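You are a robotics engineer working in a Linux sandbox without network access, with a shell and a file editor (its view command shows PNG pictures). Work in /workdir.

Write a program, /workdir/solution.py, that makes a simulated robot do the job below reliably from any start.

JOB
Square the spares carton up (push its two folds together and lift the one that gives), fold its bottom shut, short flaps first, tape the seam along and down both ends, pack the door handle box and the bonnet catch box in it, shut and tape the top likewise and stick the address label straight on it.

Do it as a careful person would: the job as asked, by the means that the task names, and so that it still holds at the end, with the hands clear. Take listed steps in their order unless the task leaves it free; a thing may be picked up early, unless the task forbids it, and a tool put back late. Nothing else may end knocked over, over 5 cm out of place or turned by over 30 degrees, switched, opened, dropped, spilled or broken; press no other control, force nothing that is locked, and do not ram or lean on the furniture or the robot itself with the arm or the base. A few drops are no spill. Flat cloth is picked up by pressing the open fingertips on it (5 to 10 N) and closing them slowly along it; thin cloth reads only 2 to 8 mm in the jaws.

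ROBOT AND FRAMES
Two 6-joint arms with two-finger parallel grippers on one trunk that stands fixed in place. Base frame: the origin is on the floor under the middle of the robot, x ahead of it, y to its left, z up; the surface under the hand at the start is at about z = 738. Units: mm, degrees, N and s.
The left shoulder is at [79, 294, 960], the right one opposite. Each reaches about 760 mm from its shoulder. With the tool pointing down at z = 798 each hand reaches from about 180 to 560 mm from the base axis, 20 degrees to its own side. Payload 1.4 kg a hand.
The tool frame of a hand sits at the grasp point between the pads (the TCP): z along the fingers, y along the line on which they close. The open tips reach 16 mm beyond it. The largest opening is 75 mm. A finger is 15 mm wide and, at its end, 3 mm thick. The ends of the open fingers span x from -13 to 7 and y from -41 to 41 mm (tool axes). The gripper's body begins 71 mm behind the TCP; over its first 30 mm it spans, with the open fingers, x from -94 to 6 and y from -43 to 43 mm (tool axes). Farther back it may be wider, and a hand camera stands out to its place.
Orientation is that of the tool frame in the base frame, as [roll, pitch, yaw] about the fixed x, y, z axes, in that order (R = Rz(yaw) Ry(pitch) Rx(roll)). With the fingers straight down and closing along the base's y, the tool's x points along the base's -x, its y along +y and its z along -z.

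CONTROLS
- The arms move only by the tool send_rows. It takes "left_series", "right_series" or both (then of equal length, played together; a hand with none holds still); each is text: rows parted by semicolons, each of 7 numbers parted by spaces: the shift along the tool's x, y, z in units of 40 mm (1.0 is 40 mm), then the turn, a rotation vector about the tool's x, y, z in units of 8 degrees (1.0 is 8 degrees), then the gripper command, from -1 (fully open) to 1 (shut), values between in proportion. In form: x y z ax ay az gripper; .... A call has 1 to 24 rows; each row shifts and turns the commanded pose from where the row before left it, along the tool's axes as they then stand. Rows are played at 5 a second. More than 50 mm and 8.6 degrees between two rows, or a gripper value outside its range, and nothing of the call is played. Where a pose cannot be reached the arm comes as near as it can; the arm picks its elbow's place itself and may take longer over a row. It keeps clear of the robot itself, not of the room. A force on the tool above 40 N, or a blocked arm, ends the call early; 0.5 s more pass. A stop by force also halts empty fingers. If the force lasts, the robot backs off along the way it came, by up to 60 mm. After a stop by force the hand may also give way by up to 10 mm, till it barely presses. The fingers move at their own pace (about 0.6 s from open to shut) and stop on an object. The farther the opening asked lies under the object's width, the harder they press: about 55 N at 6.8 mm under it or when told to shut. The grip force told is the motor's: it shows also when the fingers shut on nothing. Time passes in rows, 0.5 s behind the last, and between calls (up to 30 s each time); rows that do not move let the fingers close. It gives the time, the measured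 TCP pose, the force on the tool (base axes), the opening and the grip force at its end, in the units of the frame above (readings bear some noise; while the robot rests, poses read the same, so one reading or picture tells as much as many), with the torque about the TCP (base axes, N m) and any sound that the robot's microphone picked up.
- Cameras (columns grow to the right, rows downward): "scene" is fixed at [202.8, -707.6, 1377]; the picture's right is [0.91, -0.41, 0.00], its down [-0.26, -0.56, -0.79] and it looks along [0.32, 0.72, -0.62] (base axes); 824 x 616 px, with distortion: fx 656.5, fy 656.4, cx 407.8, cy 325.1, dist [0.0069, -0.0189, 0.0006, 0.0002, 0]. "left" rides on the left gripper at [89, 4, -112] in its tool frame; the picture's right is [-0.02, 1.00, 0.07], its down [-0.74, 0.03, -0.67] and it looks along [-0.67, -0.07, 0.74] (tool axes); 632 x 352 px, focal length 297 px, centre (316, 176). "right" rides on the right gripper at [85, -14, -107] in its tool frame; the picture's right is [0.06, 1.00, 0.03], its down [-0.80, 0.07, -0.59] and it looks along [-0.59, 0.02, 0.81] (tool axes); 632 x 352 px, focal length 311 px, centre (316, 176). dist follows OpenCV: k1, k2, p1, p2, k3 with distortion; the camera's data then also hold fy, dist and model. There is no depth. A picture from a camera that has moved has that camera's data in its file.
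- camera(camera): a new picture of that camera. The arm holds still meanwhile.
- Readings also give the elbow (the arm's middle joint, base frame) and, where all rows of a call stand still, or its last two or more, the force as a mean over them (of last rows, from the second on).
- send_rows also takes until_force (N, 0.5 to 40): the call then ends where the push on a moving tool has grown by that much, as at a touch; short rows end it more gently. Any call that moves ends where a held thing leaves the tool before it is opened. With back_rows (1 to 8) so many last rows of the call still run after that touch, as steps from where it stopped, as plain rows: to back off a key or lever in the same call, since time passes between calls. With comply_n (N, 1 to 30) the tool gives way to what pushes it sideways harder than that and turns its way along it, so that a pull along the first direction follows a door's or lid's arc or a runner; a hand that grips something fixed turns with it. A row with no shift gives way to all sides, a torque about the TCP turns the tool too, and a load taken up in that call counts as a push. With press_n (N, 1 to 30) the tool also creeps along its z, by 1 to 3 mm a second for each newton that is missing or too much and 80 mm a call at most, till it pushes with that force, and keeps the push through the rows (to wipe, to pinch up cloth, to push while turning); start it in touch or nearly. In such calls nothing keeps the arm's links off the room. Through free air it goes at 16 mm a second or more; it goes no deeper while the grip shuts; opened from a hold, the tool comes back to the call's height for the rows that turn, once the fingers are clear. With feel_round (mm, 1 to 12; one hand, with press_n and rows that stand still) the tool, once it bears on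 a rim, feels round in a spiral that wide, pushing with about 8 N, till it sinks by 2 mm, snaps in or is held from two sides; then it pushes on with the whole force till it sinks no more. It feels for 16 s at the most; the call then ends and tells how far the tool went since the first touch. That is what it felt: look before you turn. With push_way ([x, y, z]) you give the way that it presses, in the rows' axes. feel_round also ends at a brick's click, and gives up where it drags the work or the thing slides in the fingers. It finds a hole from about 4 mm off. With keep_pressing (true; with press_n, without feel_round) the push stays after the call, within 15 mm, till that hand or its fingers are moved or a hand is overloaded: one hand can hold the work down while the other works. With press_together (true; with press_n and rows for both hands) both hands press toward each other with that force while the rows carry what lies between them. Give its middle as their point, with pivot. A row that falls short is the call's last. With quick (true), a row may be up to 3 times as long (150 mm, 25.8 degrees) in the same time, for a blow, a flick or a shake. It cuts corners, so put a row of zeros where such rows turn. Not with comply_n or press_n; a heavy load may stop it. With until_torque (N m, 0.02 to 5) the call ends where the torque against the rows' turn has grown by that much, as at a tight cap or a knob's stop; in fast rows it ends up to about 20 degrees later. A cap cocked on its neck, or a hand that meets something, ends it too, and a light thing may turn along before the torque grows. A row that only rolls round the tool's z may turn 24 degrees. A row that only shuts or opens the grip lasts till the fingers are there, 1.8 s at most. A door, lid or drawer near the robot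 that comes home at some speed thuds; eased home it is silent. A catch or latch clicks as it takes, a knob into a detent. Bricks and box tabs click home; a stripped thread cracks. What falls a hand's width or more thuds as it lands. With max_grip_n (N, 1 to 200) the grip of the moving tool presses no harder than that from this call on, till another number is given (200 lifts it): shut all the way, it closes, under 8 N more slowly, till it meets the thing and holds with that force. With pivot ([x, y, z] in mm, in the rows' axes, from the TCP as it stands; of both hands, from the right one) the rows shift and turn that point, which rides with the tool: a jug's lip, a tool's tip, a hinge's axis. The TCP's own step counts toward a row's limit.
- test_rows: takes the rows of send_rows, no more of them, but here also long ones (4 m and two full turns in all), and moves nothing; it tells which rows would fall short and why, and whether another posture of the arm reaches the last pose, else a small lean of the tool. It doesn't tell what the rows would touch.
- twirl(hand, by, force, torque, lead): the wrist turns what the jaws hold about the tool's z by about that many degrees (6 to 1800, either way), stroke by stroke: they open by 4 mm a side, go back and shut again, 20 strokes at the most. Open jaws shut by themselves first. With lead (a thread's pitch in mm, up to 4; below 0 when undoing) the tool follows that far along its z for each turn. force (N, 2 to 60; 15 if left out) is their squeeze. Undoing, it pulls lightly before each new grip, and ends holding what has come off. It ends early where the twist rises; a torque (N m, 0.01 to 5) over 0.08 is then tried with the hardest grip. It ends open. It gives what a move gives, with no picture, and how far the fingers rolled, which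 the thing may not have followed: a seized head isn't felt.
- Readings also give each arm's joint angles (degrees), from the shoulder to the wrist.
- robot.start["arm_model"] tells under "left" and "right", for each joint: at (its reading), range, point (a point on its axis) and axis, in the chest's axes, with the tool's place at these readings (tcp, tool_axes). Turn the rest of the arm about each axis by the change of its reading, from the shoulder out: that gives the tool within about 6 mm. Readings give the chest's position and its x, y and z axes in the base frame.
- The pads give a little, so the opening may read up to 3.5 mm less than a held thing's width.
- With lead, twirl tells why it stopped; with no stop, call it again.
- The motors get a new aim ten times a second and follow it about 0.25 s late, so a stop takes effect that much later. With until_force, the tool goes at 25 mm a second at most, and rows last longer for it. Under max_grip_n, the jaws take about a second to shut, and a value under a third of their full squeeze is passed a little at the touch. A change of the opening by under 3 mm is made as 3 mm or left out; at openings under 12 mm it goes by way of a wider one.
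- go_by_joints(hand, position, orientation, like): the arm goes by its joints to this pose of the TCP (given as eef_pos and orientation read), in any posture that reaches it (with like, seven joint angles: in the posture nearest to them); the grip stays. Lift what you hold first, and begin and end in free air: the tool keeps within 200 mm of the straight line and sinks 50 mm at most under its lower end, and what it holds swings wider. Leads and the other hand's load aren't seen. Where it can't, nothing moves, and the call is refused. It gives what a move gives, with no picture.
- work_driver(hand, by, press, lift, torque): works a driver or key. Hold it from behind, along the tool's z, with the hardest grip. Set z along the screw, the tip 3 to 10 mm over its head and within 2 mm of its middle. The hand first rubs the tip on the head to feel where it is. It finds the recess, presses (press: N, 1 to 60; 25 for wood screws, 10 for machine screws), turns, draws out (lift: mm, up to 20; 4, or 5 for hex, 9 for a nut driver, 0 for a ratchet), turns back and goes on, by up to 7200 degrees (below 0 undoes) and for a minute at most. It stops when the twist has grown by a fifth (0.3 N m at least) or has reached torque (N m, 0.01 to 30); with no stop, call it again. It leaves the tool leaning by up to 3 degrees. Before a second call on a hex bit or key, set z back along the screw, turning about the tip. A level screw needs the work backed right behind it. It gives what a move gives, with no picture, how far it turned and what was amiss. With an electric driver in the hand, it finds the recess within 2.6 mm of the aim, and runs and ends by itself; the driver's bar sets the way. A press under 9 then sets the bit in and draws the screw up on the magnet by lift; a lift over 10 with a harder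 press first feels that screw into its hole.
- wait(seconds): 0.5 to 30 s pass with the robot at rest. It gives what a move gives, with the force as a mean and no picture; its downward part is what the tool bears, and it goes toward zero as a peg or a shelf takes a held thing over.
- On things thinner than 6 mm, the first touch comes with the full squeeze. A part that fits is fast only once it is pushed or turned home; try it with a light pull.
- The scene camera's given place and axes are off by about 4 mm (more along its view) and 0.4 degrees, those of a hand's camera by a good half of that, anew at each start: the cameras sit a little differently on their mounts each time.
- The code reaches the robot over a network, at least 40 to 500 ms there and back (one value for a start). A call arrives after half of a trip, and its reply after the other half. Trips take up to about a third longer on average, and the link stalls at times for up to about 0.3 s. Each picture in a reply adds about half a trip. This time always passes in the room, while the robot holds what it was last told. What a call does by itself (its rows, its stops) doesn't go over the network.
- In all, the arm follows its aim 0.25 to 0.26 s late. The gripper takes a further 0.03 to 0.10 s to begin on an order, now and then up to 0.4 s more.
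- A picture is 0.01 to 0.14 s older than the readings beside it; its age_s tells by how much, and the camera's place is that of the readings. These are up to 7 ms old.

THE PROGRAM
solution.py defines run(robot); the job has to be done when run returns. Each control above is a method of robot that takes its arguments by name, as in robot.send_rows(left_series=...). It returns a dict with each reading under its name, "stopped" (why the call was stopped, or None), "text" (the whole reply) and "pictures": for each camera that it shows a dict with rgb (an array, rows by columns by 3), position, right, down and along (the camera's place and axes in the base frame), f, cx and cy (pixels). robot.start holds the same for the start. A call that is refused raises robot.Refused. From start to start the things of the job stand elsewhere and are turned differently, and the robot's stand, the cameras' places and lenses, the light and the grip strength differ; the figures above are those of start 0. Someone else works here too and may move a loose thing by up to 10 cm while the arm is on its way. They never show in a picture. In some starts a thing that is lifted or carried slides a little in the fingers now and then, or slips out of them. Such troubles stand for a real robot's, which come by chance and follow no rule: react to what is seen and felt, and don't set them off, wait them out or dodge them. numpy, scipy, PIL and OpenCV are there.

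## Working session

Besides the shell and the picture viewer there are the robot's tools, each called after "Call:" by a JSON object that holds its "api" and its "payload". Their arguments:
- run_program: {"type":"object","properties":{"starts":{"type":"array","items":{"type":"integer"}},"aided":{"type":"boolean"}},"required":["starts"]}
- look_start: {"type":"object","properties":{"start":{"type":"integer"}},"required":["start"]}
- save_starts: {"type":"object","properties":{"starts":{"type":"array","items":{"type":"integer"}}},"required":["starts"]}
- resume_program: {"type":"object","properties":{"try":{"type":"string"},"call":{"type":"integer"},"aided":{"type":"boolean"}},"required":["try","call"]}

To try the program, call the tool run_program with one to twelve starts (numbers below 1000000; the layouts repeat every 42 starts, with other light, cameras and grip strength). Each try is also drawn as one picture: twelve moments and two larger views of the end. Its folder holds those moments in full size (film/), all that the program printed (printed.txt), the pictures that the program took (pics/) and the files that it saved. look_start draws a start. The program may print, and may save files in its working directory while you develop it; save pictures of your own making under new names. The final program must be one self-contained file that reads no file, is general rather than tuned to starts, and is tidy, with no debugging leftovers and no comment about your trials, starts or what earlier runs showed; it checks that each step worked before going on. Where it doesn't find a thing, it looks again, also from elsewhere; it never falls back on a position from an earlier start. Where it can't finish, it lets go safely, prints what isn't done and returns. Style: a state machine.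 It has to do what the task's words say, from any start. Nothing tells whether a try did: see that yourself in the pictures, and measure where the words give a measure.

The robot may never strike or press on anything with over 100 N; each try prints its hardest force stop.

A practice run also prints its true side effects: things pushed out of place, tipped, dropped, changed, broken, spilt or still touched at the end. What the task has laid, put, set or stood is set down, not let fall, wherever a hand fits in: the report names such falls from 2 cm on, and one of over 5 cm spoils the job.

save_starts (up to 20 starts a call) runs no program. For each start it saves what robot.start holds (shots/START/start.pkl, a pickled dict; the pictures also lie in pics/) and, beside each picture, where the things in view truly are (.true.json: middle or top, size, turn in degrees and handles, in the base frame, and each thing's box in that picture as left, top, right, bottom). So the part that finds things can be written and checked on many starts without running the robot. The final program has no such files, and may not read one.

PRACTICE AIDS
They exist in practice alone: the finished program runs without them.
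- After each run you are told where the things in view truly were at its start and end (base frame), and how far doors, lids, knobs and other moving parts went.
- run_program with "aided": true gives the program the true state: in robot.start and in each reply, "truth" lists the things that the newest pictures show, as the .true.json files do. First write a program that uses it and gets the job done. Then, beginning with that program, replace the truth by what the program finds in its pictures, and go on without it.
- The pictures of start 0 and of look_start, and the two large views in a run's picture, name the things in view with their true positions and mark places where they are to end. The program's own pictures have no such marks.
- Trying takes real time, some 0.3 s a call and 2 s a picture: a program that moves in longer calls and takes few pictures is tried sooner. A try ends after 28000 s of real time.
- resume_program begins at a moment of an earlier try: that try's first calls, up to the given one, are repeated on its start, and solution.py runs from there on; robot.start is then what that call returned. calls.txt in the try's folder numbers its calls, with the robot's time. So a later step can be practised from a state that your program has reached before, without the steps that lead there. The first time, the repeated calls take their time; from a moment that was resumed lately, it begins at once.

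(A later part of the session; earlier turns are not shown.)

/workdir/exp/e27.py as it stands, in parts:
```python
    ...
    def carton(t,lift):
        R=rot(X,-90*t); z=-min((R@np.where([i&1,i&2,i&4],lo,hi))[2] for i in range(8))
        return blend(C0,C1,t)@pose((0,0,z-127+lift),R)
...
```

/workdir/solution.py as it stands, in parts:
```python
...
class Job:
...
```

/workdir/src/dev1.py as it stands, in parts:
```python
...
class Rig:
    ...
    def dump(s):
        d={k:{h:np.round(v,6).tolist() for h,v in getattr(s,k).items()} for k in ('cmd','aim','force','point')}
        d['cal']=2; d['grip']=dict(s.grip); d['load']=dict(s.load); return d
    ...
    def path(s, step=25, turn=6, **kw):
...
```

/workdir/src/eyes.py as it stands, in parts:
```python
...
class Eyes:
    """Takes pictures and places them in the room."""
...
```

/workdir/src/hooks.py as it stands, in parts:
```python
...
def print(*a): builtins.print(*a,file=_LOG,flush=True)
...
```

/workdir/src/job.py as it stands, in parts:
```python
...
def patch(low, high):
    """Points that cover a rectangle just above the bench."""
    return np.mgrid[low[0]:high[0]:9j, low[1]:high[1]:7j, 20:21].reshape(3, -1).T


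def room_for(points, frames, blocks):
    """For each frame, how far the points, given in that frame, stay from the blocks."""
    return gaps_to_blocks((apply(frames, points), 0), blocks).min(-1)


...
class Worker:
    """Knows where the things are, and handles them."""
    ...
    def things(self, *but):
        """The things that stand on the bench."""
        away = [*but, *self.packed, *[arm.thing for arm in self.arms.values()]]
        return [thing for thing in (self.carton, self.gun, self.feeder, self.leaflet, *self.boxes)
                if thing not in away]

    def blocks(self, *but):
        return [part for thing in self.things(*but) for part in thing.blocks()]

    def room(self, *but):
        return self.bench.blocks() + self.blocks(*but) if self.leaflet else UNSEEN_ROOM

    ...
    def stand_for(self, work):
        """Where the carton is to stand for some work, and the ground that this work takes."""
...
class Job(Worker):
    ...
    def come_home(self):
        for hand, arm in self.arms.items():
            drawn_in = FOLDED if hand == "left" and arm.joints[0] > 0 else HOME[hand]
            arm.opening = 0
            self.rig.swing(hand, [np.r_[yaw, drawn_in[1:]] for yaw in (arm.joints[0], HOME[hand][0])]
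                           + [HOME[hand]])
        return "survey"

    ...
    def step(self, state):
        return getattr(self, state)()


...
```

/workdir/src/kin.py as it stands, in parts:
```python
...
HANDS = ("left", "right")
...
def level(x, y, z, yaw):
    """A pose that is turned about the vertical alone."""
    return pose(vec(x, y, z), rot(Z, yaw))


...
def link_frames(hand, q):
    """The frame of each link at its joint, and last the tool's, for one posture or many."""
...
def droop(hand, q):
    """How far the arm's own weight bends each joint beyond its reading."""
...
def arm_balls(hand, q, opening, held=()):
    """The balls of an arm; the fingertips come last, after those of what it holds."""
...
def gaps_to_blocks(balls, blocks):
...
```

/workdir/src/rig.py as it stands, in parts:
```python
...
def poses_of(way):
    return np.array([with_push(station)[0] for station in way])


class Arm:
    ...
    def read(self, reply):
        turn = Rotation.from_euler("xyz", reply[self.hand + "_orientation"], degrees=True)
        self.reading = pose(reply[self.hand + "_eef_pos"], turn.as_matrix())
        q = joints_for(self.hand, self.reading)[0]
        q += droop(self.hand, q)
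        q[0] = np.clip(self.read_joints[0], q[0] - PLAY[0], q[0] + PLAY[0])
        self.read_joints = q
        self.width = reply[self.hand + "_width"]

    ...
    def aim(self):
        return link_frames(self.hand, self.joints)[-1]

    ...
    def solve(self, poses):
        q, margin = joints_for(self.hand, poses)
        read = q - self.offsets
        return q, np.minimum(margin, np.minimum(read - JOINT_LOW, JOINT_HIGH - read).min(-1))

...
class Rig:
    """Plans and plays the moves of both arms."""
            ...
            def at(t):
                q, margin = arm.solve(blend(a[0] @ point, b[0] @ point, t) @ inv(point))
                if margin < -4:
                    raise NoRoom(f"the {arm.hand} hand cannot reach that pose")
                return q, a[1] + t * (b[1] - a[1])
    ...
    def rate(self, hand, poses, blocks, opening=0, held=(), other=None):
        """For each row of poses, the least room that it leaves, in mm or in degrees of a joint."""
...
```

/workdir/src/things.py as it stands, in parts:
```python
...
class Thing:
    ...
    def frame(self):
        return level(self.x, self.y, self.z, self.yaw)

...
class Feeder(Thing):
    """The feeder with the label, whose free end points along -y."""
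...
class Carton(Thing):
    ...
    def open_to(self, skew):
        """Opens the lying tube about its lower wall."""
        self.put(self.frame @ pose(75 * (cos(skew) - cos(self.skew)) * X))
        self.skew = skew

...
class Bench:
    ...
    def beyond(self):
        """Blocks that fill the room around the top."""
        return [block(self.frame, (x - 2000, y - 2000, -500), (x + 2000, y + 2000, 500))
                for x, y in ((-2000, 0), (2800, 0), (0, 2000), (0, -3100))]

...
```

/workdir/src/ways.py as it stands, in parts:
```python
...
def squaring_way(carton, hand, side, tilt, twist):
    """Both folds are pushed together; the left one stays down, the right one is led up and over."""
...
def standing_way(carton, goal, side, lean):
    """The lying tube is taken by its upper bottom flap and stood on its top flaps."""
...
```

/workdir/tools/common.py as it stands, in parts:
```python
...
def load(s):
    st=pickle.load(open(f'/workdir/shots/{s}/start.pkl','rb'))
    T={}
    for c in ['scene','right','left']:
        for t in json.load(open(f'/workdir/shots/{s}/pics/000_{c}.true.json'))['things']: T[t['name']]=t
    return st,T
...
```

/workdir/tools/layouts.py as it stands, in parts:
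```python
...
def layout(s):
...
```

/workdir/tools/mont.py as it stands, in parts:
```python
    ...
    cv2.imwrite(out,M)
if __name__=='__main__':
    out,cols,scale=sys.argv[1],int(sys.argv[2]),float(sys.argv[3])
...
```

```bash
cd /workdir && cat src/things.py; cat mk.py src/hooks.py src/hooks2.py
```

```text
# ---------------------------------------------------------------- the things of the job
# A thing is drawn as a list of parts, each the corners of a convex solid and its colour. It
# is found by changing its values till that drawing fits the pictures best.

CUBE = np.array(list(itertools.product((-1, 1), repeat=3)))


def slab(low, high):
    return np.where(CUBE < 0, vec(*low), vec(*high))


def drum(x, y, radius, low, high):
    return np.array([(x + radius * cos(a), y + radius * sin(a), z)
                     for a in range(0, 360, 15) for z in (low, high)])


class Thing:
    """Something that stands on the bench; its frame lies on the bench top."""

    name, size = "", (0, 0, 0)
    sure = 0.5                              # the likeness from which it counts as found
    weight, squeeze = 0, 200                # N
    lift, stand_off = 60, 140               # how high it is carried; how far aside it is looked at from
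    balance = point = vec(0, 0, 20)         # its centre of gravity, and where it bears on the work

    def __init__(self):
        self.x, self.y, self.z, self.yaw = 450.0, -200.0, 740.0, 0.0

    @property
    def frame(self):
        return level(self.x, self.y, self.z, self.yaw)

    @property
    def middle(self):
        return apply(self.frame, Z * self.size[2] / 2)

    def put(self, frame):
        self.x, self.y, self.z, self.yaw = *frame[:3, 3], heading(frame[:3, 0])

    def blocks(self):
        x, y, z = self.size
        return [block(self.frame, (-x / 2, -y / 2, 0), (x / 2, y / 2, z))]

    def balls(self):
        """Balls that fill the thing, in its frame."""
        x, y, z = self.size
        return np.array([(a, 0, z / 2, 0.55 * y) for a in np.linspace(0.4 * y - x / 2, x / 2 - 0.4 * y, 4)])

    def parts(self):
        raise NotImplementedError

    def sketch(self):
        """The parts by which it is told from above."""
        return self.parts()

    def support(self, views):
        """The sum of what the pictures show under the drawing, and the area of it in view."""
        frame = self.frame
        parts = [(apply(frame, corners), colour) for corners, colour in self.parts()]
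        colours = sorted({colour for _, colour in parts})
        total = area = 0
        for view in views:
            pixels = [view.pixels(corners) for corners, _ in parts]
            low, high = [np.clip(end, 0, view.free.shape[::-1]).astype(int)
                         for end in (np.vstack(pixels).min(0), np.vstack(pixels).max(0) + 2)]
            if np.any(high <= low) or min(view.depths(c).min() for c, _ in parts) < 10:
                continue
            window = np.s_[low[1]:high[1], low[0]:high[0]]
            drawing = np.zeros((high - low)[::-1], np.uint8)
            for corners, (_, colour) in zip(pixels, parts):
                paint(drawing, corners - low, colours.index(colour) + 1)
            for number, colour in enumerate(colours, 1):
                total += view.shows[colour][window][drawing == number].sum() / 100
            area += np.count_nonzero(drawing * view.free[window])
        return total, area

    def likeness(self, views):
        total, area = self.support(views)
        return total / (area + 100)

    def clearest(self, views, count=10):
        return sorted(views, key=lambda view: -self.support([view])[0])[:count]

    def refine(self, views, **steps):
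        """Fits the named values, beginning with steps of the given sizes."""
        def misfit(values):
            vars(self).update(zip(steps, values * sizes))
            return -self.support(views)[0]

        sizes = vec(*steps.values())
        values = np.array([getattr(self, name) for name in steps]) / sizes
        for scale in (1, -0.6, 0.3):
            simplex = values + scale * np.eye(len(steps) + 1)[:, 1:]
            values = minimize(misfit, values, method="Nelder-Mead", options={
                "initial_simplex": simplex, "xatol": 0.03, "fatol": np.inf}).x
        misfit(values)

    def fit(self, views):
        self.refine(views, x=6, y=6, yaw=4)

    def follow(self, views, bench, reach, others):
        """Finds the thing at or within reach of its last place, and tells whether it is sure."""
        here, elsewhere = copy.copy(self), copy.copy(self)
        here.fit(views)
        if here.likeness(views) < 0.85:
            elsewhere.search(views, reach, others)
            elsewhere.put(bench.at(elsewhere.x, elsewhere.y, elsewhere.yaw))
            elsewhere.fit(views)
            if elsewhere.support(views)[0] > 1.05 * max(here.support(views)[0], 0):
                here = elsewhere
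        found = here.likeness(here.clearest(views, 2)) > self.sure
        if found:
            vars(self).update(vars(here))
        return found

    def search(self, views, reach, others=()):
        """Tries every place within reach of the last one, and every turn, in a view from above."""
        grid = np.moveaxis(np.mgrid[-reach:reach:5.0, -reach:reach:5.0, :1][..., 0], 0, -1)
        grid += self.frame[:3, 3]
        parts, charts = self.sketch(), []
        for corners, colour in parts:
            points = grid + Z * corners[:, 2].max()
            charts.append(sum(view.sample(view.shows[colour], points) / 100 for view in views)
                          / (0.3 + sum(view.sample(view.free, points) for view in views)))
        taken = gaps_to_blocks((grid + Z * 15, 8), others) < 0
        best = -np.inf
        for yaw in range(0, 360, 6):
            drawing, score = np.zeros((101, 101), np.uint8), -9.0 * taken
            for number, (corners, _) in enumerate(parts, 1):
                paint(drawing, (corners @ rot(Z, yaw).T)[:, 1::-1] / 5 + 50, number)
            for number, chart in enumerate(charts, 1):
                part = np.float32(drawing == number)
                rim = cv2.dilate(part, np.ones((7, 7))) - part
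                score += cv2.filter2D(chart, -1, part / part.sum() - 0.7 * rim / rim.sum(),
                                      borderType=cv2.BORDER_CONSTANT)
            if score.max() > best:
                best = score.max()
                self.put(level(*grid.reshape(-1, 3)[score.argmax()], yaw))


class SmallBox(Thing):
    """A coloured box with a white band along its top."""

    sure, weight, squeeze = 0.15, 1.5, 20

    def __init__(self, name, colour, length, proportions):
        super().__init__()
        self.name, self.colour, self.length, self.proportions = name, colour, length, proportions

    @property
    def size(self):
        return self.length * vec(1, *self.proportions)

    @property
    def girth(self):
        return self.size[1]

    def parts(self):
        return [(slab((-.5, -.5, 0), (.5, .5, 1)) * self.size, "some " + self.colour),
                (slab((-.48, -.42, 1), (.48, -.02, 1)) * self.size, "any")]

    def search(self, views, reach, others=()):
        def merit(frame):
            self.put(frame)
            return self.support(views)[0]

        super().search(views, reach, others)
        self.put(max([self.frame @ level(x, y, 0, yaw) for x in (-15, 0, 15)
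                      for y in range(-49, 50, 7) for yaw in (0, 180)], key=merit))


class Feeder(Thing):
    """The feeder with the label, whose free end points along -y."""

    name, size, sure = "address label", (120, 118, 75), 0.35
    label_end = vec(0, -83, 75)

    def blocks(self):
        return super().blocks() + [block(self.frame, (-38, -83, 0), (38, 0, 75))]

    def parts(self):
        return [(slab((-59, -51, 0), (59, 58, 73)), "dark"),
                (slab((-38, -83, 75), (38, 31, 75)), "pale")]


class Leaflet(Thing):
    """A printed board that leans back; it is found from the places of spots on it."""

    name, size = "leaflet", (420, 193, 265)
    board = pose((0, -96, 0), rot(X, 60))

    def __init__(self, spots, bench):
        super().__init__()
        heights = spots[:, 2] - np.c_[spots[:, :2], np.ones(len(spots))] @ bench.plane
        raised = (heights > 25) & (heights < 280) & (gaps_to_blocks((spots, 15), bench.beyond()) > 0)
        spots, heights, most = spots[raised], heights[raised], 0
        for yaw in range(-180, 0):
            along, depth, _ = (spots @ rot(Z, yaw)).T
            depth = depth - heights * cos(60) / sin(60) + 96
            agree = np.abs(depth - depth[:, None]) < 6
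            if agree.sum(1).max(initial=0) > most:
                on = agree[agree.sum(1).argmax()]
                middle = np.percentile(along[on], (1, 99)).mean() + 6, depth[on].mean(), 0
                self.put(bench.at(*(rot(Z, yaw) @ middle)[:2], yaw))
                most = on.sum()
        if most < 30:
            raise Trouble("the leaflet was not found")

    def parts(self):
        return [(apply(self.board, slab((-210, 0, 0), (210, 305, 0))), "pale")]

    def blocks(self):
        return [block(self.frame @ self.board, (-215, 0, -20), (215, 310, 5)),
                block(self.frame, (-215, -80, 0), (215, 100, 40))]


class Gun(Thing):
    """The tape gun on its side: x runs along the handle to the nose, the roll lies toward y."""

    name, size, sure = "tape gun", (307, 125, 58), 0.4
    weight, balance, point, girth = 4.5, vec(10, 0, 29), vec(141, -50, 29), 22
    lift, stand_off = 15, 30

    def parts(self):
        return [(slab((-153, -27, 16), (-32, -7, 42)), "blue"), (drum(26, 7, 54, 5, 53), "card"),
                (drum(26, 7, 36, 54, 54), "blue"), (drum(141, -50, 11, 8, 54), "dark")]

    def balls(self):
        return np.array([(26 + 30 * cos(a), 7 + 30 * sin(a), 29, 30) for a in range(0, 360, 60)]
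                        + [(141, -50, 15, 15), (141, -50, 43, 15), (110, -15, 29, 29)]
                        + [(x, -17, 29, 17) for x in (-60, -100, -140)])


SIDES = ("right", "back", "left", "front")
CARD, FLAP = 3.4, 76.5


class Carton(Thing):
    """A tube of 210 by 150 mm inside, with x along its length. Lying, its top points along y.
    Standing, each side names the angle by which its upper flap is folded in."""

    name, sure = "carton", 0.7

    def __init__(self):
        super().__init__()
        self.lying, self.skew, self.lower = True, 2.0, 0
        self.right = self.back = self.left = self.front = 0.0

    @property
    def tube(self):
        """The frame in the middle of the tube, with z toward the end that is worked on."""
        if self.lying:
            return self.frame @ pose(Z * (CARD + 75 * sin(self.skew)), rot(X, 90))
        return self.frame @ pose(Z * (54.5 if self.lower else 127))

    @property
    def middle(self):
        return self.tube[:3, 3]

    def walls(self):
        """For each side, in the tube's frame: the hinge of its flap (x along it, y outward,
        z up), half its length and half its height."""
        across, out = vec(cos(self.skew), sin(self.skew), 0), vec(sin(self.skew), -cos(self.skew), 0)
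        places = [(105 * X, out, 75, 46.7), (75 * across, Y, 105, 50.6)]
        places += [(-middle, -outward, *sizes) for middle, outward, *sizes in places]
        return {side: (level(*middle[:2], height, heading(outward) - 90), length, height)
                for side, (middle, outward, length, height) in zip(SIDES, places)}

    def hinge(self, side):
        return self.tube @ self.walls()[side][0]

    def panels(self, tube):
        """The blocks of the upper flap, the wall and the lower flap of each side."""
        panels = []
        for side, (hinge, length, height) in self.walls().items():
            hinge, flap = tube @ hinge, ((2.5 - length, 0, 0), (length - 2.5, CARD, FLAP))
            under = pose(-2 * height * Z, rot(Y, 180) @ rot(X, self.lower))
            panels += [block(hinge @ pose(R=rot(X, getattr(self, side))), *flap),
                       block(hinge, (-length, 0, -2 * height), (length, CARD, 0)),
                       block(hinge @ under, *flap)]
        return panels

    def blocks(self):
        return self.panels(self.tube)

    def parts(self):
        return [(apply(frame, CUBE * half), "card")
                for frame, half in self.panels(inv(self.frame) @ self.tube)]

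    def sketch(self):
        if self.skew < 20:
            return [(slab((-180, -126, 0), (180, 126, 10)), "card"),
                    (slab((25, -6, 12), (125, 20, 12)), "ink")]
        return [(slab((-108, -78, 0), (108, 78, 100)), "card")]

    def edge_support(self, views, side):
        """How well the pictures show the edges of a flap where other panels do not hide them."""
        panels = self.blocks()
        frame, half = panels.pop(3 * SIDES.index(side))
        ends = [((-1, 1), (1, 1), 16), ((-1, -.4), (-1, 1), 5), ((1, -.4), (1, 1), 5)]
        rim = [np.linspace((a[0], y, a[1]), (b[0], y, b[1]), n) for a, b, n in ends for y in (-1, 1)]
        points = apply(frame, np.vstack(rim) * half)
        along = np.vstack([np.gradient(line, axis=0) for line in rim]) @ frame[:3, :3].T
        frames, halves = np.array([inv(f) for f, _ in panels]), np.array([[h] for _, h in panels])
        total = 0
        for view in views:
            start = apply(frames, points)
            sight = apply(frames, view.place[None, :3, 3]) - start + 1e-9
            near, far = np.sort([(-halves - start) / sight, (halves - start) / sight], 0)
            hidden = np.any(np.maximum(near.max(-1), 0.01) < far.min(-1), 0)
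            x, y = unit(view.pixels(points + along) - view.pixels(points) + 1e-9).T
            across, down = view.sample(view.slopes, points[None])[0].T
            edge = np.clip((np.abs(across * y - down * x) - np.abs(across * x + down * y)) / 0.07, 0, 1)
            total += (edge - 0.25) @ (view.sample(view.free, points[None])[0] * ~hidden)
        return total

    def read_flaps(self, views):
        for side in SIDES:
            angles, merits = np.arange(-18.0, 115, 3), []
            for angle in angles:
                setattr(self, side, angle)
                merits.append(self.support(views)[0] / 60 + self.edge_support(views, side))
            setattr(self, side, angles[np.argmax(merits)])

    def open_to(self, skew):
        """Opens the lying tube about its lower wall."""
        self.put(self.frame @ pose(75 * (cos(skew) - cos(self.skew)) * X))
        self.skew = skew

    def search(self, views, reach, others=()):
        yaw = self.yaw
        super().search(views, reach, others)
        if self.skew >= 20:
            self.yaw = yaw

    def fit(self, views):
        def merit(skew):
            self.open_to(skew)
            return self.support(views)[0]

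        if self.lying:
            self.open_to(max((2.0, 30.0, 55.0, 85.0), key=merit))
        self.refine(views, x=15, y=15, yaw=6)
        if self.skew >= 20:
            for _ in range(2):
                self.read_flaps(views)
                self.refine(views, x=5, y=5, yaw=3, skew=4)


class Bench:
    """The bench of 1100 by 800 mm. Its frame lies at the front corner by the side wall, with x
    toward the back wall."""

    def __init__(self, views, z):
        self.plane = vec(0, 0, z)
        grid = np.moveaxis(np.mgrid[-1400:1400:4.0, -1400:1400:4.0, z:z + 0.5][..., 0], 0, -1)
        total, count = 0, 1
        for view in views:
            seen = cv2.erode(view.sample(view.free, grid), np.ones((3, 3)))[..., None] > 0.99
            shade = view.sample(np.log(view.rgb.mean(2) + 18), grid)
            total, count = total + seen * np.dstack(np.gradient(shade)), count + seen
        best = -np.inf
        for yaw in range(-65, 30):
            turn = cv2.getRotationMatrix2D((350, 350), -yaw, 1)
            inward, sideways = np.moveaxis(
                cv2.warpAffine(total / count, turn, (700, 700)) @ rot(Z, yaw)[:2, :2], -1, 0)
            front, back = [np.cumsum(np.clip((sign * inward - 2 * abs(sideways)) / 0.1, 0, 1), 1)
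                           for sign in (1, -1)]
            side = np.cumsum(np.clip((abs(sideways) - 2 * abs(inward)) / 0.05, 0, 1), 0)
            front, back, side = [cv2.dilate(edge, np.ones((3, 3))) + edge for edge in (
                front[:, 275:] - front[:, :-275], back[:, 275:] - back[:, :-275],
                side[200:] - side[:-200])]
            score = front[:-200] + back[200:] + side[:, 275:] + side[:, :-275]
            if score.max() > best:
                best, (i, j) = score.max(), np.unravel_index(score.argmax(), score.shape)
                self.frame = level(*rot(Z, yaw) @ grid[i, j + 275], yaw)

    def level_with(self, things):
        """Lays the top through the feet of some things."""
        feet = np.array([thing.frame[:3, 3] for thing in things])
        spread = feet - feet.mean(0)
        slope = np.linalg.solve(spread[:, :2].T @ spread[:, :2] + 150 ** 2 * np.eye(2),
                                spread[:, :2].T @ spread[:, 2])
        self.plane = np.r_[slope, feet.mean(0) @ np.r_[-slope, 1]]

    def at(self, x, y, yaw=0):
        return level(x, y, self.plane @ (x, y, 1), yaw)

    def places(self, xs, ys, yaws):
        return np.array([self.at(*place) for place in itertools.product(xs, ys, yaws)])

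    def beyond(self):
        """Blocks that fill the room around the top."""
        return [block(self.frame, (x - 2000, y - 2000, -500), (x + 2000, y + 2000, 500))
                for x, y in ((-2000, 0), (2800, 0), (0, 2000), (0, -3100))]

    def blocks(self):
        top = pose(Z * self.plane[2], axes(np.r_[-self.plane[:2], 1], X))
        return [block(top, (-500, -1500, -700), (1500, 1500, 0)),
                block(self.frame, (60, -10, -700), (900, 200, 1500)),
                block(self.frame, (790, -2000, -700), (1000, 200, 1500))]
"""python3 mk.py [final] [x=EXP] [r=RUNDIR:SNAP]  builds solution.py"""
import sys,pickle,base64,zlib,glob,os
A=dict((a+'=').split('=')[:2] for a in sys.argv[1:])
src=''.join(open('src/%s.py'%n).read() for n in ('kin','rig','eyes','things','ways','job') if os.path.exists('src/%s.py'%n))
if 'final' not in A:
    res=None
    if 'r' in A:
        d,k=A['r'].split(':'); d=glob.glob('runs/'+d)[0]; L=pickle.load(open(d+'/log.pkl','rb'))
        name,clock,snap=L['snaps'][int(k)]
        C=[l.split() for l in open(d+'/calls.txt') if 'camera' not in l]; n=min(C,key=lambda l:abs(float(l[1])-clock))
        print('resume',d[5:],name,clock,'call',n); res=base64.b64encode(zlib.compress(pickle.dumps(snap)))
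    src+=open('src/hooks.py').read()+'_RESUME=%r\n'%res+(open('src/hooks2.py').read() if os.path.exists('src/hooks2.py') else '')+(open('exp/%s.py'%A['x']).read() if 'x' in A else '')
if 'final' not in A: src+='_VERB=%r; _STOP=%r\n'%('v' in A,A.get('s'))
open('solution.py','w').write(src); compile(src,'solution.py','exec')


# ======== dev hooks
import pickle, builtins, base64, zlib, time as _time, traceback as _tb
np.set_printoptions(precision=1, suppress=True, linewidth=170)
_LOG=open('out.txt','w'); _CALLS=[]; _VIEWS=[]; _SNAPS=[]
def print(*a): builtins.print(*a,file=_LOG,flush=True)
def _freeze(o):
    if isinstance(o,_Rec): return {'__c':'robot'}
    if isinstance(o,dict): return {k:_freeze(v) for k,v in o.items()}
    if type(o) in (list,tuple): return type(o)(_freeze(v) for v in o)
    if type(o).__name__ in globals() and hasattr(o,'__dict__') and not callable(o):
        return {'__c':type(o).__name__,'__id':id(o),**{k:_freeze(v) for k,v in vars(o).items() if not (isinstance(o,View) and k not in('camera','lens','given','place','joints','widths','number'))}}
    return o
def _thaw(o,robot,seen):
    if isinstance(o,dict) and '__c' in o:
        if o['__c']=='robot': return robot
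        if o['__id'] not in seen:
            seen[o['__id']]=x=object.__new__(globals()[o['__c']]); vars(x).update({k:_thaw(v,robot,seen) for k,v in o.items() if k[:2]!='__'})
        return seen[o['__id']]
    if isinstance(o,dict): return {k:_thaw(v,robot,seen) for k,v in o.items()}
    if type(o) in (list,tuple): return type(o)(_thaw(v,robot,seen) for v in o)
    return o
class _Rec:
    def __init__(s,robot): s.robot=robot; s.start=s.last=robot.start; s.Refused=robot.Refused; s.pics=0; s.truth={}
    def __getattr__(s,name):
        def call(**kw):
            r=getattr(s.robot,name)(**kw); s.pics+=name=='camera'
            if 'clock' in r: s.last=r
            s.truth.update({t['name']:dict(t,clock=s.last['clock']) for t in r.get('truth') or []})
            _CALLS.append((name,kw,{k:v for k,v in r.items() if k!='pictures'}))
            if name=='send_rows':
                for l in r['text'].split('\n'):
                    if l and not l.startswith(('left_','right_','chest','clock','left j','right j','stops so','hardest','stopped')): print('  !',r['clock'],l[:170])
            return r
        return call
_vinit=View.__init__
def _vi(self,camera,picture,arms):
    _vinit(self,camera,picture,arms); self.number=_R.pics; _VIEWS.append(_freeze(self))
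View.__init__=_vi
def run(robot):
    global _R,_J
    _R=_Rec(robot); _J=None
    try:
        if _RESUME:
            _J=_thaw(pickle.loads(zlib.decompress(base64.b64decode(_RESUME))),_R,{})
        else: _J=Job(_R)
        _main(_J)
    except Exception: print(_tb.format_exc()[-900:])
    finally: pickle.dump(dict(calls=_CALLS,views=_VIEWS,snaps=_SNAPS,end=_freeze(_J)),open('log.pkl','wb'))
def _main(job): job.run()
_T0=_time.process_time()
def _truth_of(t):
    """true frame of a thing (moved into the calibrated frame once the gauge is known)"""
    T=_R.truth; n={'tape gun':'blue tape gun','address label':'label feeder','carton':'spares carton'}.get(t.name,t.name); G=getattr(_J,'gauge',np.eye(4)); extra=''
    if t.name=='carton':
        T={k.replace('spares carton ',''):v for k,v in T.items() if v['clock']>=_R.last['clock']-12}
        wall=[n for n in ('left wall','right wall','back wall') if n in T][0]
        w=-unit(T[wall]['axis']); th=T[wall]['now'] if wall!='back wall' else 180-T[wall]['now']
        u=sum(sg*unit(T[n]['axis']) for n,sg in (('back bottom flap',1),('back top flap',-1),('front bottom flap',-1),('front top flap',1)) if n in T)
        R=axes(np.cross(u,w),u); d=R@vec(cos(th),0,sin(th))*75; a=R[:,0]*105
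        c=np.mean([vec(*T[n]['pivot'])-o for n,o in (('left wall',-a+d),('right wall',a-d),('back wall',a+d)) if n in T],0); up=w[2]>.5
        fl=[T.get(s+(' top' if up else ' bottom')+' flap',{}).get('now',np.nan) for s in (('right','front','left','back') if up else SIDES)]
        extra='skew %.0f/%.0f rblf '%(t.skew,180-th if up else th)+' '.join('%.0f/%.0f'%(getattr(t,s),a) for s,a in zip(SIDES,fl))+(' TILT %.0f'%np.degrees(np.arccos(w[2])) if .1<abs(w[2])<.997 else '')
        return G@pose(c,rot(Z,heading(u))),t.middle,extra
    return G@level(*T[n]['centre'][:2],T[n]['foot_top_z'][0],T[n]['yaw']),t.frame[:3,3],'tilt %s'%T[n]['tilt'] if T[n]['tilt'] else ''
def _cmp(t,tag=''):
    try: F,p,x=_truth_of(t); e='err %s %.1f %s'%((p-F[:3,3]).round().astype(int),wrap(t.yaw-heading(F[:3,0]),180),x)
    except Exception as ex: e='skew %.0f rblf %s'%(t.skew,[int(getattr(t,s)) for s in SIDES]) if t.name=='carton' else ''
    print('  see',t.name[:6],'#%d'%_R.pics,'(%.0f %.0f %.0f)'%(t.x,t.y,t.yaw),e,tag)
def _wrap(cls,name,after):
    f=getattr(cls,name)
    def g(self,*a,**k): r=f(self,*a,**k); after(self,r,*a,**k); return r
    setattr(cls,name,g)
_wrap(Thing,'follow',lambda t,r,views,*a:_cmp(t,'%.2f'%t.likeness(t.clearest(views,2))+('' if r else ' NOT FOUND')))
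def _gauge(j,r):
    if _R.truth:
        A=np.array([t.frame[:3,3] for t in (j.carton,j.gun,j.feeder,*j.boxes)]); A[0]=j.carton.middle
        _R.truth={k:dict(v,clock=1e9) for k,v in _R.truth.items()}; B=np.array([_truth_of(t)[0][:3,3] for t in (j.carton,j.gun,j.feeder,*j.boxes)]); up=np.array([[0,0,150]])
        R=Rotation.align_vectors(np.r_[A-A.mean(0),up],np.r_[B-B.mean(0),up])[0].as_matrix(); j.gauge=pose(A.mean(0)-R@B.mean(0),R); print('  gauge',A.mean(0)-B.mean(0),to_rotvec(R),'worst',np.abs(apply(j.gauge,B)-A).max(0))
        _R.truth={k:dict(v,clock=0) for k,v in _R.truth.items()}
    print('  bench',j.bench.frame[:3,3],round(heading(j.bench.frame[:3,0])),*['%s (%.0f %.0f %.0f)'%(t.name[:4],t.x,t.y,t.yaw) for t in j.things()])
_wrap(Job,'survey',_gauge)
_VERB=False
def _fol(rig,r,*a,**ways):
    if _VERB:
        C=_J.carton.frame; print('    t%.0f'%_R.last['clock'],*[x for h in ways for x in (h[0],apply(inv(C)@rig.arms[h].place,rig.arms[h].point).round().astype(int),'lag',(rig.arms[h].lag@C[:3,:3]).round().astype(int),'w%.0f'%rig.arms[h].width)],' '.join('%s%.0f'%(''.join(w[0] for w in n.split()[2:4]),t['now']) for n,t in sorted(_R.truth.items()) if abs(t.get('now',0))>2 and t['clock']==_R.last['clock'] and 'k wall' not in n and 'ht wall' not in n and not (_J.carton.lower and 'bottom' in n)))
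_wrap(Rig,'follow',_fol)
_wrap(Rig,'choose',lambda s,r,h,*a,**k:_VERB and print('    choose',h,r if np.ndim(r[0])==0 else ''))
_step=Job.step; _STOP=None
def _st(self,state):
    global _FIRST
    if _RESUME and not _SNAPS: state=self.at_state
    self.at_state=state
    if self.leaflet: self.rig.wait(0.5)
    _SNAPS.append((state,_R.last['clock'],pickle.loads(pickle.dumps(_freeze(self))))); print('%d %s t%.0f cpu%.0f'%(len(_SNAPS)-1,state,_R.last['clock'],_time.process_time()-_T0))
    if (state==_STOP and len(_SNAPS)>1) or not hasattr(self,state): return None
    return _step(self,state)
Job.step=_st
```

```bash
cd /workdir && python3 mk.py v && python3 -m pyflakes solution.py 2>&1 | head -20; cat tools/layouts.py tools/off.py; cat o.sh p.sh z.sh
```

```text
python3.13: No module named pyflakes
exec(open('/workdir/tools/off.py').read())
def layout(s):
    T={}
    for k in (s,s+42,s+84):
        for f in glob.glob(f'/workdir/shots/{k}/pics/*.true.json'): T.update({t['name']:t for t in json.load(open(f))['things']})
    z=T['door handle box']['foot_top_z'][0]; A={}
    for k,t,n,off in (('carton',Carton(),'spares carton',75),('gun',Gun(),'blue tape gun',0),('feeder',Feeder(),'label feeder',0),('leaflet',object.__new__(Leaflet),'leaflet',0),('door',SmallBox('door handle box','red',128,(.346,.276)),'door handle box',0),('bonnet',SmallBox('bonnet catch box','blue',84,(.611,.447)),'bonnet catch box',0)):
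        if n in T: t.put(level(*T[n]['centre'][:2],z,T[n]['yaw'])@pose((off,0,0))); t.length=T[n]['size'][0]; A[k]=t
        elif k=='feeder' and 'address label' in T: n='address label'; t.put(level(*T[n]['centre'][:2],z,T[n]['yaw'])@pose((0,26,0))); A[k]=t
    b=object.__new__(Bench); ang,c={**pickle.load(open('/workdir/v/bench.pkl','rb')),22:(-39,(566,360)),33:(-6,(290,200))}[s]; b.frame=level(*c[:2],z,ang); b.plane=vec(0,0,z); A['bench']=b
    return A
def plan_view(A,extra=(),k=5):
    im=np.full((950//k,1300//k,3),255,np.uint8); px=lambda p:np.int32(np.stack([450-p[...,1],900-p[...,0]],-1)/k)
    cv2.polylines(im,[px(apply(A['bench'].frame,[(0,0,0),(800,0,0),(800,-1100,0),(0,-1100,0)]))],True,(0,0,0))
    for n,c in (('carton',(120,170,210)),('gun',(0,140,255)),('feeder',(60,60,60)),('leaflet',(190,190,190)),('door',(0,0,220)),('bonnet',(220,80,0))):
        if n in A:
            t=A[n]
            for i,(p,_) in enumerate(t.sketch()): cv2.fillConvexPoly(im,cv2.convexHull(px(apply(t.frame,p))),c if i==0 or n=='gun' else (150,220,150))
    for h in HANDS: cv2.circle(im,px(BASE[h]).tolist(),480//k,(200,200,200))
    cv2.rectangle(im,px(vec(168,438)).tolist(),px(vec(-100,-438)).tolist(),(120,120,120))
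    for F,(x,y) in extra: cv2.polylines(im,[px(apply(F,[(-x,-y,0),(x,-y,0),(x,y,0),(-x,y,0)]))],True,(200,0,200))
    return im
"""offline: load a run's views with the real program's classes"""
import sys,pickle,json,glob,os,time
sys.path.insert(0,'/workdir/tools')
from mont import mont
for _n in ('kin','rig','eyes','things'):
    if os.path.exists('/workdir/src/%s.py'%_n): exec(compile(open('/workdir/src/%s.py'%_n).read(),'/workdir/src/%s.py'%_n,'exec'))
np.set_printoptions(precision=1,suppress=True,linewidth=170)
def rundir(p): return sorted(glob.glob('/workdir/runs/'+p+'*' if not p[-1:]=='$' else '/workdir/runs/'+p[:-1]))[0]
class _A: pass
def load_views(d):
    L=pickle.load(open(d+'/log.pkl','rb'))
    fs=[f for f in sorted(glob.glob(d+'/pics/*.png')) if not os.path.basename(f).startswith('000')]
    V=[]
    for v in L['views']:
        if v['number']==0: continue
        f=fs[v['number']-1]; P=json.load(open(f[:-4]+'.json')); P['rgb']=cv2.imread(f)[:,:,::-1]
        arms={}
        for h in HANDS:
            a=arms[h]=_A(); a.read_joints=q=v['joints'][h]; a.width=v['widths'][h]; a.held=v.get('held',{}).get(h,()); a.reading=link_frames(h,q)[-1]
            if 'held' not in v:
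                q=q+droop(h,q); q[0]=np.clip(V[-1].joints[h][0] if V else 0,q[0]-.08,q[0]+.08); a.read_joints=q
        w=View(v['camera'],P,arms); w.place=v['place']; w.given=v['given'] if 'held' in v else w.given; w.file=f; w.number=v['number']; V.append(w)
    cams=[c for c in L['calls'] if c[0]=='camera']
    for w in V: w.truth={t['name']:t for t in cams[w.number-1][2].get('truth') or []}
    return L,V
def calibrated(d):
    L,V=load_views(d); c=d+'/cal.pkl'
    if not os.path.exists(c):
        cal,spots,n=Calibration.fitted(V,[features_of(v) for v in V]); pickle.dump((vars(cal),spots,n),open(c,'wb'))
    v,spots,n=pickle.load(open(c,'rb')); cal=Calibration(); vars(cal).update(v)
    T={}
    casts={c:colour_cast([w for w in V if w.camera==c]) for c in CAMERAS}
    for w in V: w.develop(cal,casts[w.camera]); T.update(w.truth)
    return cal,spots,V,T
def draw(v,things,half=None,n=240):
    im=v.rgb[:,:,::-1].copy(); k=1; o=np.zeros(2)
    if half:
        m=things[0].middle; k=n/2/(half*v.lens[0,0]/max(v.depths(m),50)); o=n/2-k*v.pixels(m); im=cv2.warpAffine(im,np.array([[k,0,o[0]],[0,k,o[1]]]),(n,n),flags=cv2.INTER_CUBIC)
    for t in things:
        for c,_ in t.parts():
            c=apply(t.frame,c)
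            if v.depths(c).min()>10: cv2.polylines(im,[cv2.convexHull(((v.pixels(c)*k+o)*16).astype(np.int32))],True,(0,255,0),1,cv2.LINE_AA,4)
    return im
d=$(ls -d runs/* | tail -1); grep -v "changed by as much" $d/out.txt | sed 's/ w 0.0//g; s/\.0\b//g' | tr -s ' ' | cut -c1-${1:-200}
d=$(ls -d runs/* | tail -1); python3 - $d "$@" <<'P'
exec(open('tools/common.py').read())
fs=sorted(glob.glob(sys.argv[1]+'/pics/*.png'))
fs=[f for f in fs if not os.path.basename(f).startswith('000')]
sel=eval('fs['+(sys.argv[2] if len(sys.argv)>2 else ':')+']')
ims=[cv2.imread(f) for f in sel]
ims=[cv2.resize(i,(471,352),interpolation=cv2.INTER_AREA) if i.shape[0]>400 else i for i in ims]
mont(ims,int(sys.argv[3]) if len(sys.argv)>3 else 3,'v/a.png',float(sys.argv[4]) if len(sys.argv)>4 else 1,[os.path.basename(f)[:-4] for f in sel])
P
# sh z.sh x y z half [slice] [cols] [scale]: crops of the last run's pictures round a point
d=$(ls -d runs/* | tail -1); python3 - $d "$@" <<'P'
exec(open('tools/common.py').read())
a=sys.argv; fs=[f for f in sorted(glob.glob(a[1]+'/pics/*.png')) if not os.path.basename(f).startswith('000')]
fs=eval('fs['+(a[6] if len(a)>6 else ':')+']'); p=vec(*map(float,a[2:5])); ims=[]
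for f in fs:
    P=loadpic(f); c=np.nan_to_num(proj(P,p)); r=float(a[5])*P['f']/np.linalg.norm(p-P['position']); k=200/r
    ims.append(cv2.warpAffine(P['rgb'][:,:,::-1].copy(),np.array([[k,0,200-k*c[0]],[0,k,180-k*c[1]]]),(400,360),flags=cv2.INTER_CUBIC))
mont(ims,int(a[7]) if len(a)>7 else 4,'v/a.png',float(a[8]) if len(a)>8 else 1,[os.path.basename(f)[:-4] for f in fs])
P
```

Call:
{"api": "run_program", "payload": {"starts": [13], "aided": true}}

```text
start 13: the program ran to its end; ended at 196 s after 143 calls; force stops 0; side effects: none; picture: runs/049_start13/film.png
truly, at the start (base frame, mm): spares carton middle [394.0, -155.0, 740.0], turned -100.0 degrees; door handle box middle [347.0, 103.0, 755.0], turned -130.0 degrees; spares carton inside top [350.0, -148.0, 817.0], turned -100.0 degrees; bonnet catch box middle [358.0, 258.0, 756.0], turned 29.0 degrees; address label middle [545.0, 205.0, 814.0], turned -101.0 degrees; spares carton left bottom flap middle [316.0, -111.0, 747.0], turned to 0.0 degrees (shut 90.0, open 0.0); spares carton front bottom flap middle [307.0, -140.0, 740.0], turned to 0.0 degrees (shut 90.0, open 0.0); label feeder middle [571.0, 199.0, 776.0], turned -101.0 degrees; spares carton left wall middle [399.0, -126.0, 747.0], turned to 2.0 degrees (shut 90.0, open 0.0); spares carton back bottom flap middle [281.0, -288.0, 749.0], turned to 0.0 degrees (shut 90.0, open 0.0); spares carton right bottom flap middle [280.0, -318.0, 743.0], turned to -0.0 degrees (shut 90.0, open 0.0); spares carton back wall middle [368.0, -303.0, 749.0], turned to 178.0 degrees (shut 90.0, open 0.0); spares carton left top flap middle [483.0, -140.0, 747.0], turned to 0.0 degrees (shut 90.0, open 0.0); spares carton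 front top flap middle [482.0, -171.0, 740.0], turned to 0.0 degrees (shut 90.0, open 0.0); spares carton right wall middle [363.0, -333.0, 743.0], turned to 2.0 degrees (shut 90.0, open 0.0); spares carton back top flap middle [456.0, -318.0, 749.0], turned to 0.0 degrees (shut 90.0, open 0.0)
truly, at the end (base frame, mm): spares carton middle [394.0, -155.0, 740.0], turned -100.0 degrees; door handle box middle [347.0, 103.0, 755.0], turned -130.0 degrees; spares carton inside top [350.0, -148.0, 817.0], turned -100.0 degrees; bonnet catch box middle [358.0, 258.0, 756.0], turned 29.0 degrees; address label middle [545.0, 205.0, 814.0], turned -101.0 degrees; spares carton back bottom flap middle [281.0, -288.0, 749.0], turned to 0.0 degrees (shut 90.0, open 0.0); spares carton front bottom flap middle [307.0, -140.0, 740.0], turned to 0.0 degrees (shut 90.0, open 0.0); spares carton left bottom flap middle [316.0, -111.0, 747.0], turned to 0.0 degrees (shut 90.0, open 0.0); spares carton right bottom flap middle [280.0, -318.0, 743.0], turned to -0.0 degrees (shut 90.0, open 0.0); spares carton back wall middle [368.0, -303.0, 749.0], turned to 178.0 degrees (shut 90.0, open 0.0); spares carton left wall middle [399.0, -126.0, 747.0], turned to 2.0 degrees (shut 90.0, open 0.0); spares carton right wall middle [363.0, -333.0, 743.0], turned to 2.0 degrees (shut 90.0, open 0.0); spares carton back top flap middle [456.0, -318.0, 749.0], turned to 0.0 degrees (shut 90.0, open 0.0); spares carton left top flap middle [483.0, -140.0, 747.0], turned to 0.0 degrees (shut 90.0, open 0.0); spares carton front top flap middle [482.0, -171.0, 740.0], turned to 0.0 degrees (shut 90.0, open 0.0); spares carton right top flap middle [447.0, -347.0, 743.0], turned to -0.0 degrees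 (shut 90.0, open 0.0)
truly, parts that move: spares carton left bottom flap turns from 90 (shut) to 0 (open) degrees: 0 at the start, 0 to 0 on the way, 0 at the end; spares carton front bottom flap turns from 90 (shut) to 0 (open) degrees: 0 at the start, 0 to 0 on the way, 0 at the end; spares carton left wall turns from 90 (shut) to 0 (open) degrees: 2 at the start, 2 to 2 on the way, 2 at the end; spares carton back bottom flap turns from 90 (shut) to 0 (open) degrees: 0 at the start, 0 to 0 on the way, 0 at the end; spares carton right bottom flap turns from 90 (shut) to 0 (open) degrees: -0 at the start, -0 to -0 on the way, -0 at the end; spares carton back wall turns from 90 (shut) to 0 (open) degrees: 178 at the start, 178 to 178 on the way, 178 at the end; spares carton left top flap turns from 90 (shut) to 0 (open) degrees: 0 at the start, 0 to 0 on the way, 0 at the end; spares carton front top flap turns from 90 (shut) to 0 (open) degrees: 0 at the start, 0 to 0 on the way, 0 at the end
```

```bash
cd /workdir && sh o.sh
```

```text
0 come_home t0 cpu0
1 survey t4 cpu0
 gauge [-8.2 6.1 -7.2] [-0.1 -0.2 1.4] worst [3.1 2. 0.9]
 bench [186.1 346.2 730.9] 3 cart (374 -225 -99) tape (494 -548 -13) addr (555 207 -100) leaf (666 -119 -92) door (337 109 -129) bonn (343 264 30)
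2 lay_out t196 cpu29
TROUBLE lay_out there is no room to square the carton
Traceback (most recent call last):
 File "solution.py", line 1949, in run
 _main(_J)
 ~~~~~^^^^
 File "solution.py", line 1952, in _main
 def _main(job): job.run()
 ~~~~~~~^^
 File "solution.py", line 1891, in run
 state = self.step(state)
 File "solution.py", line 2000, in _st
 return _step(self,state)
 File "solution.py", line 1897, in step
 return getattr(self, state)()
 ~~~~~~~~~~~~~~~~~~~~^^
 File "solution.py", line 1773, in lay_out
 raise Trouble("there is no room to square the carton")
<run_path>.Trouble: there is no room to square the carton
```

```bash
cd /workdir && cat > tools/mock.py <<'E'
"""python3 tools/mock.py STARTS [v] [s=STOP] : plans the whole job with perfect perception and an ideal robot"""
import sys,traceback
exec(open('/workdir/tools/layouts.py').read())
for _n in ('ways','job'): exec(compile(open('/workdir/src/%s.py'%_n).read(),'/workdir/src/%s.py'%_n,'exec'))
class Mock:
    Refused=KeyError
    def __init__(s,k): s.start=pickle.load(open(f'/workdir/shots/{k}/start.pkl','rb')); s.t=0; s.calls=0; s.pics=0
    def reply(s):
        r=dict(stopped=None,text='',heard='rip snap'); s.calls+=1
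        for h,a in s.job.arms.items():
            q=a.joints; T=link_frames(h,q-droop(h,q))[-1]; r[h+'_eef_pos']=T[:3,3]; r[h+'_orientation']=Rotation.from_matrix(T[:3,:3]).as_euler('xyz',degrees=True)
            w=a.opening; j=s.job; r[h+'_force']=np.zeros(3)
            for t in (j.gun,*j.boxes):
                if j.leaflet and (a.thing is t or (t in j.things() and gaps_to_blocks((a.aim[:3,3],0),t.blocks())<0)): w=max(w,t.girth-1)
            if w==0 and j.leaflet and gaps_to_blocks((a.aim[:3,3],0),j.carton.blocks())<8: w=3
            r[h+'_width']=w
        return r
    def send_rows(s,**k): s.t+=0.7+0.2*max(v.count(';')+1 for n,v in k.items() if 'series' in n); return s.reply()
    def wait(s,seconds): s.t+=seconds+.2; return s.reply()
def _look(self,*c): self.rig.wait(.5); self.rig.robot.pics+=len(c); return list(c)
Eyes.look=_look; Worker.find_in=lambda *a,**k:True
if os.path.exists('/workdir/tools/mock2.py'): exec(open('/workdir/tools/mock2.py').read())
def make(k):
    m=Mock(k%42); j=m.job=Job(m); j.come_home(); f='/workdir/v/survey%d.pkl'%(k%42)
    if os.path.exists(f):
        S=pickle.load(open(f,'rb')); j.leaflet=object.__new__(Leaflet); j.bench=object.__new__(Bench)
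        for t,v in zip((j.carton,j.gun,j.feeder,j.leaflet,j.bench,*j.boxes),(S['carton'],S['gun'],S['feeder'],S['leaflet'],S['bench'],*S['boxes'])): vars(t).update({a:b for a,b in v.items() if a[:2]!='__'})
    else:
        A=layout(k%42); j.bench=A['bench']; j.carton=A['carton']; j.boxes=[A['door'],A['bonnet']]; j.feeder=A.get('feeder') or Feeder(); j.gun=A.get('gun') or Gun(); j.leaflet=A.get('leaflet') or object.__new__(Leaflet)
        for n,t,p in (('feeder',j.feeder,(360,-150,0,-100)),('gun',j.gun,(260,-910,0,-10)),('leaflet',j.leaflet,(560,-500,0,-92))):
            if n not in A: t.put(j.bench.frame@level(*p))
    j.gun_place=j.gun.frame
    return m,j
def keep_surveys():
    for d in sorted(glob.glob('/workdir/runs/*/log.pkl')):
        if int(d.split('/')[-2][:3])<49: continue
        f='/workdir/v/survey%d.pkl'%(int(d.split('start')[1].split('/')[0].split('_')[0])%42)
        if not os.path.exists(f):
            S=pickle.load(open(d,'rb'))['snaps']
            if len(S)>2 and S[0][0]=='come_home' and S[2][0]=='lay_out': pickle.dump(S[2][2],open(f,'wb'))
if __name__=='__main__' and len(sys.argv)>1:
    keep_surveys(); A=dict((a+'=').split('=')[:2] for a in sys.argv[2:])
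    if 'v' in A:
        _c=Rig.choose
        def ch(self,h,mk,o,b,cost=None,**k):
            r=_c(self,h,mk,o,b,*([cost] if cost else []),**k); print('   choose',h,r if np.ndim(r[0])==0 else '',self.rate(h,np.array([poses_of(mk(*r))]),b,**k)); return r
        Rig.choose=ch
    for k in eval('['+sys.argv[1]+']'):
        m,j=make(k); state='lay_out'; t0=time.time(); seq=[]
        try:
            while state and hasattr(j,state) and state!=A.get('s') and len(seq)<40:
                if 'v' in A: print(state,round(m.t))
                seq.append(state); state=j.step(state)
            print(k,'ok',state,'t%.0f calls %d pics %d cpu %.0f'%(m.t,m.calls,m.pics,time.time()-t0),'lay_outs',seq.count('lay_out'))
        except Exception as e:
            print(k,'FAIL',state,len(seq),repr(e)[:70],' '.join('%s:%d'%(f.name,f.lineno) for f in traceback.extract_tb(e.__traceback__)[2:6]))
E
python3 tools/mock.py 13 v; cat > /tmp/a.py <<'E'
__name__='x'
exec(open('/workdir/tools/mock.py').read())
m,j=make(13)
c=j.carton; room=j.room(c,*j.boxes)
for F in (c.frame,j.bench.at(400,-200,-95),j.bench.at(420,-200,-95)):
  c.put(F)
  for h in HANDS:
    P=np.array([poses_of(squaring_way(c,h,*o)) for o in itertools.product(*SQUARING)])
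    print(h,j.rig.rate(h,P,room,20).max(),j.rig.rate(h,P,[],20).max(),j.rig.rate(h,P,room,0).max(), j.arms[h].solve(P)[1].min(1).max())
  t=copy.copy(c); t.open_to(85)
  P=np.array([poses_of(standing_way(t,j.stand_for('short')[0],*o)) for o in itertools.product(*STANDING)])
  print(j.rig.rate('left',P,room,20), room_for(patch((-205, -60), (205, 60)), F, j.bench.beyond()))
E
python3 /tmp/a.py
```

```text
lay_out 5
13 FAIL lay_out 1 Trouble('there is no room to square the carton') lay_out:376
left 23.272461507089986 56.62452809551279 29.538621214803243 56.62452809551279
right -10.400359740945134 31.760168452200418 -10.400359740945134 37.99088737551733
[-32.3 -29.2 -27.3 -26.2 -26.1  22.4  27.5  30.5   5.6 -19.8] 56.9559830294329
left 23.748570177674765 56.253056423170335 30.014037973280438 56.253056423170335
right -7.158173774355873 45.82986934836637 -7.158173774355873 45.82986934836637
[-32.3 -29.2 -27.3 -26.2 -26.1  21.1  26.5  30.5   5.6 -19.8] 97.03805283193287
left 23.74857017767448 57.499253675184775 30.01403797328004 57.499253675184775
right -8.059940854358388 45.82618154795824 -8.059940854358388 45.82618154795824
[-32.3 -29.2 -27.3 -26.2 -26.1  22.9  27.7  30.5   5.6 -19.8] 117.01064352702451
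```

```bash
cd /workdir && cat > /tmp/a.py <<'E'
__name__='x'
exec(open('/workdir/tools/mock.py').read())
m,j=make(13)
c=j.carton; room=j.room(c,*j.boxes)
h='right'
for o in itertools.product(*SQUARING):
    P=poses_of(squaring_way(c,h,*o)); q,mg=j.arms[h].solve(P)
    if mg.min()<0: continue
    g=np.array([gaps_to_blocks(arm_balls(h,q,20),[b])[:,:-4] for b in room]); print(o,mg.min().round(),g.min().round(),np.unravel_index(g.argmin(),g.shape))
E
python3 /tmp/a.py | sed 's/np.int64//g'; python3 - <<'E'
exec(open('/workdir/tools/layouts.py').read())
A=layout(13); print(vars(A['leaflet']))
E
```

```text
(1, 39, -30) 38.0 -17.0 ((3), (1), (19))
(1, 39, -15) 32.0 -23.0 ((3), (1), (21))
(1, 39, 0) 19.0 -23.0 ((3), (1), (21))
(1, 39, 15) 7.0 -22.0 ((3), (1), (21))
(1, 48, -30) 31.0 -26.0 ((3), (3), (19))
(1, 48, -15) 32.0 -30.0 ((3), (1), (21))
(1, 48, 0) 15.0 -31.0 ((3), (1), (21))
(1, 48, 15) 1.0 -27.0 ((3), (1), (21))
(1, 54, -30) 27.0 -33.0 ((3), (1), (19))
(1, 54, -15) 26.0 -33.0 ((3), (1), (19))
(1, 54, 0) 10.0 -37.0 ((3), (1), (21))Traceback (most recent call last):
  File "<stdin>", line 2, in <module>
KeyError: 'leaflet'
```

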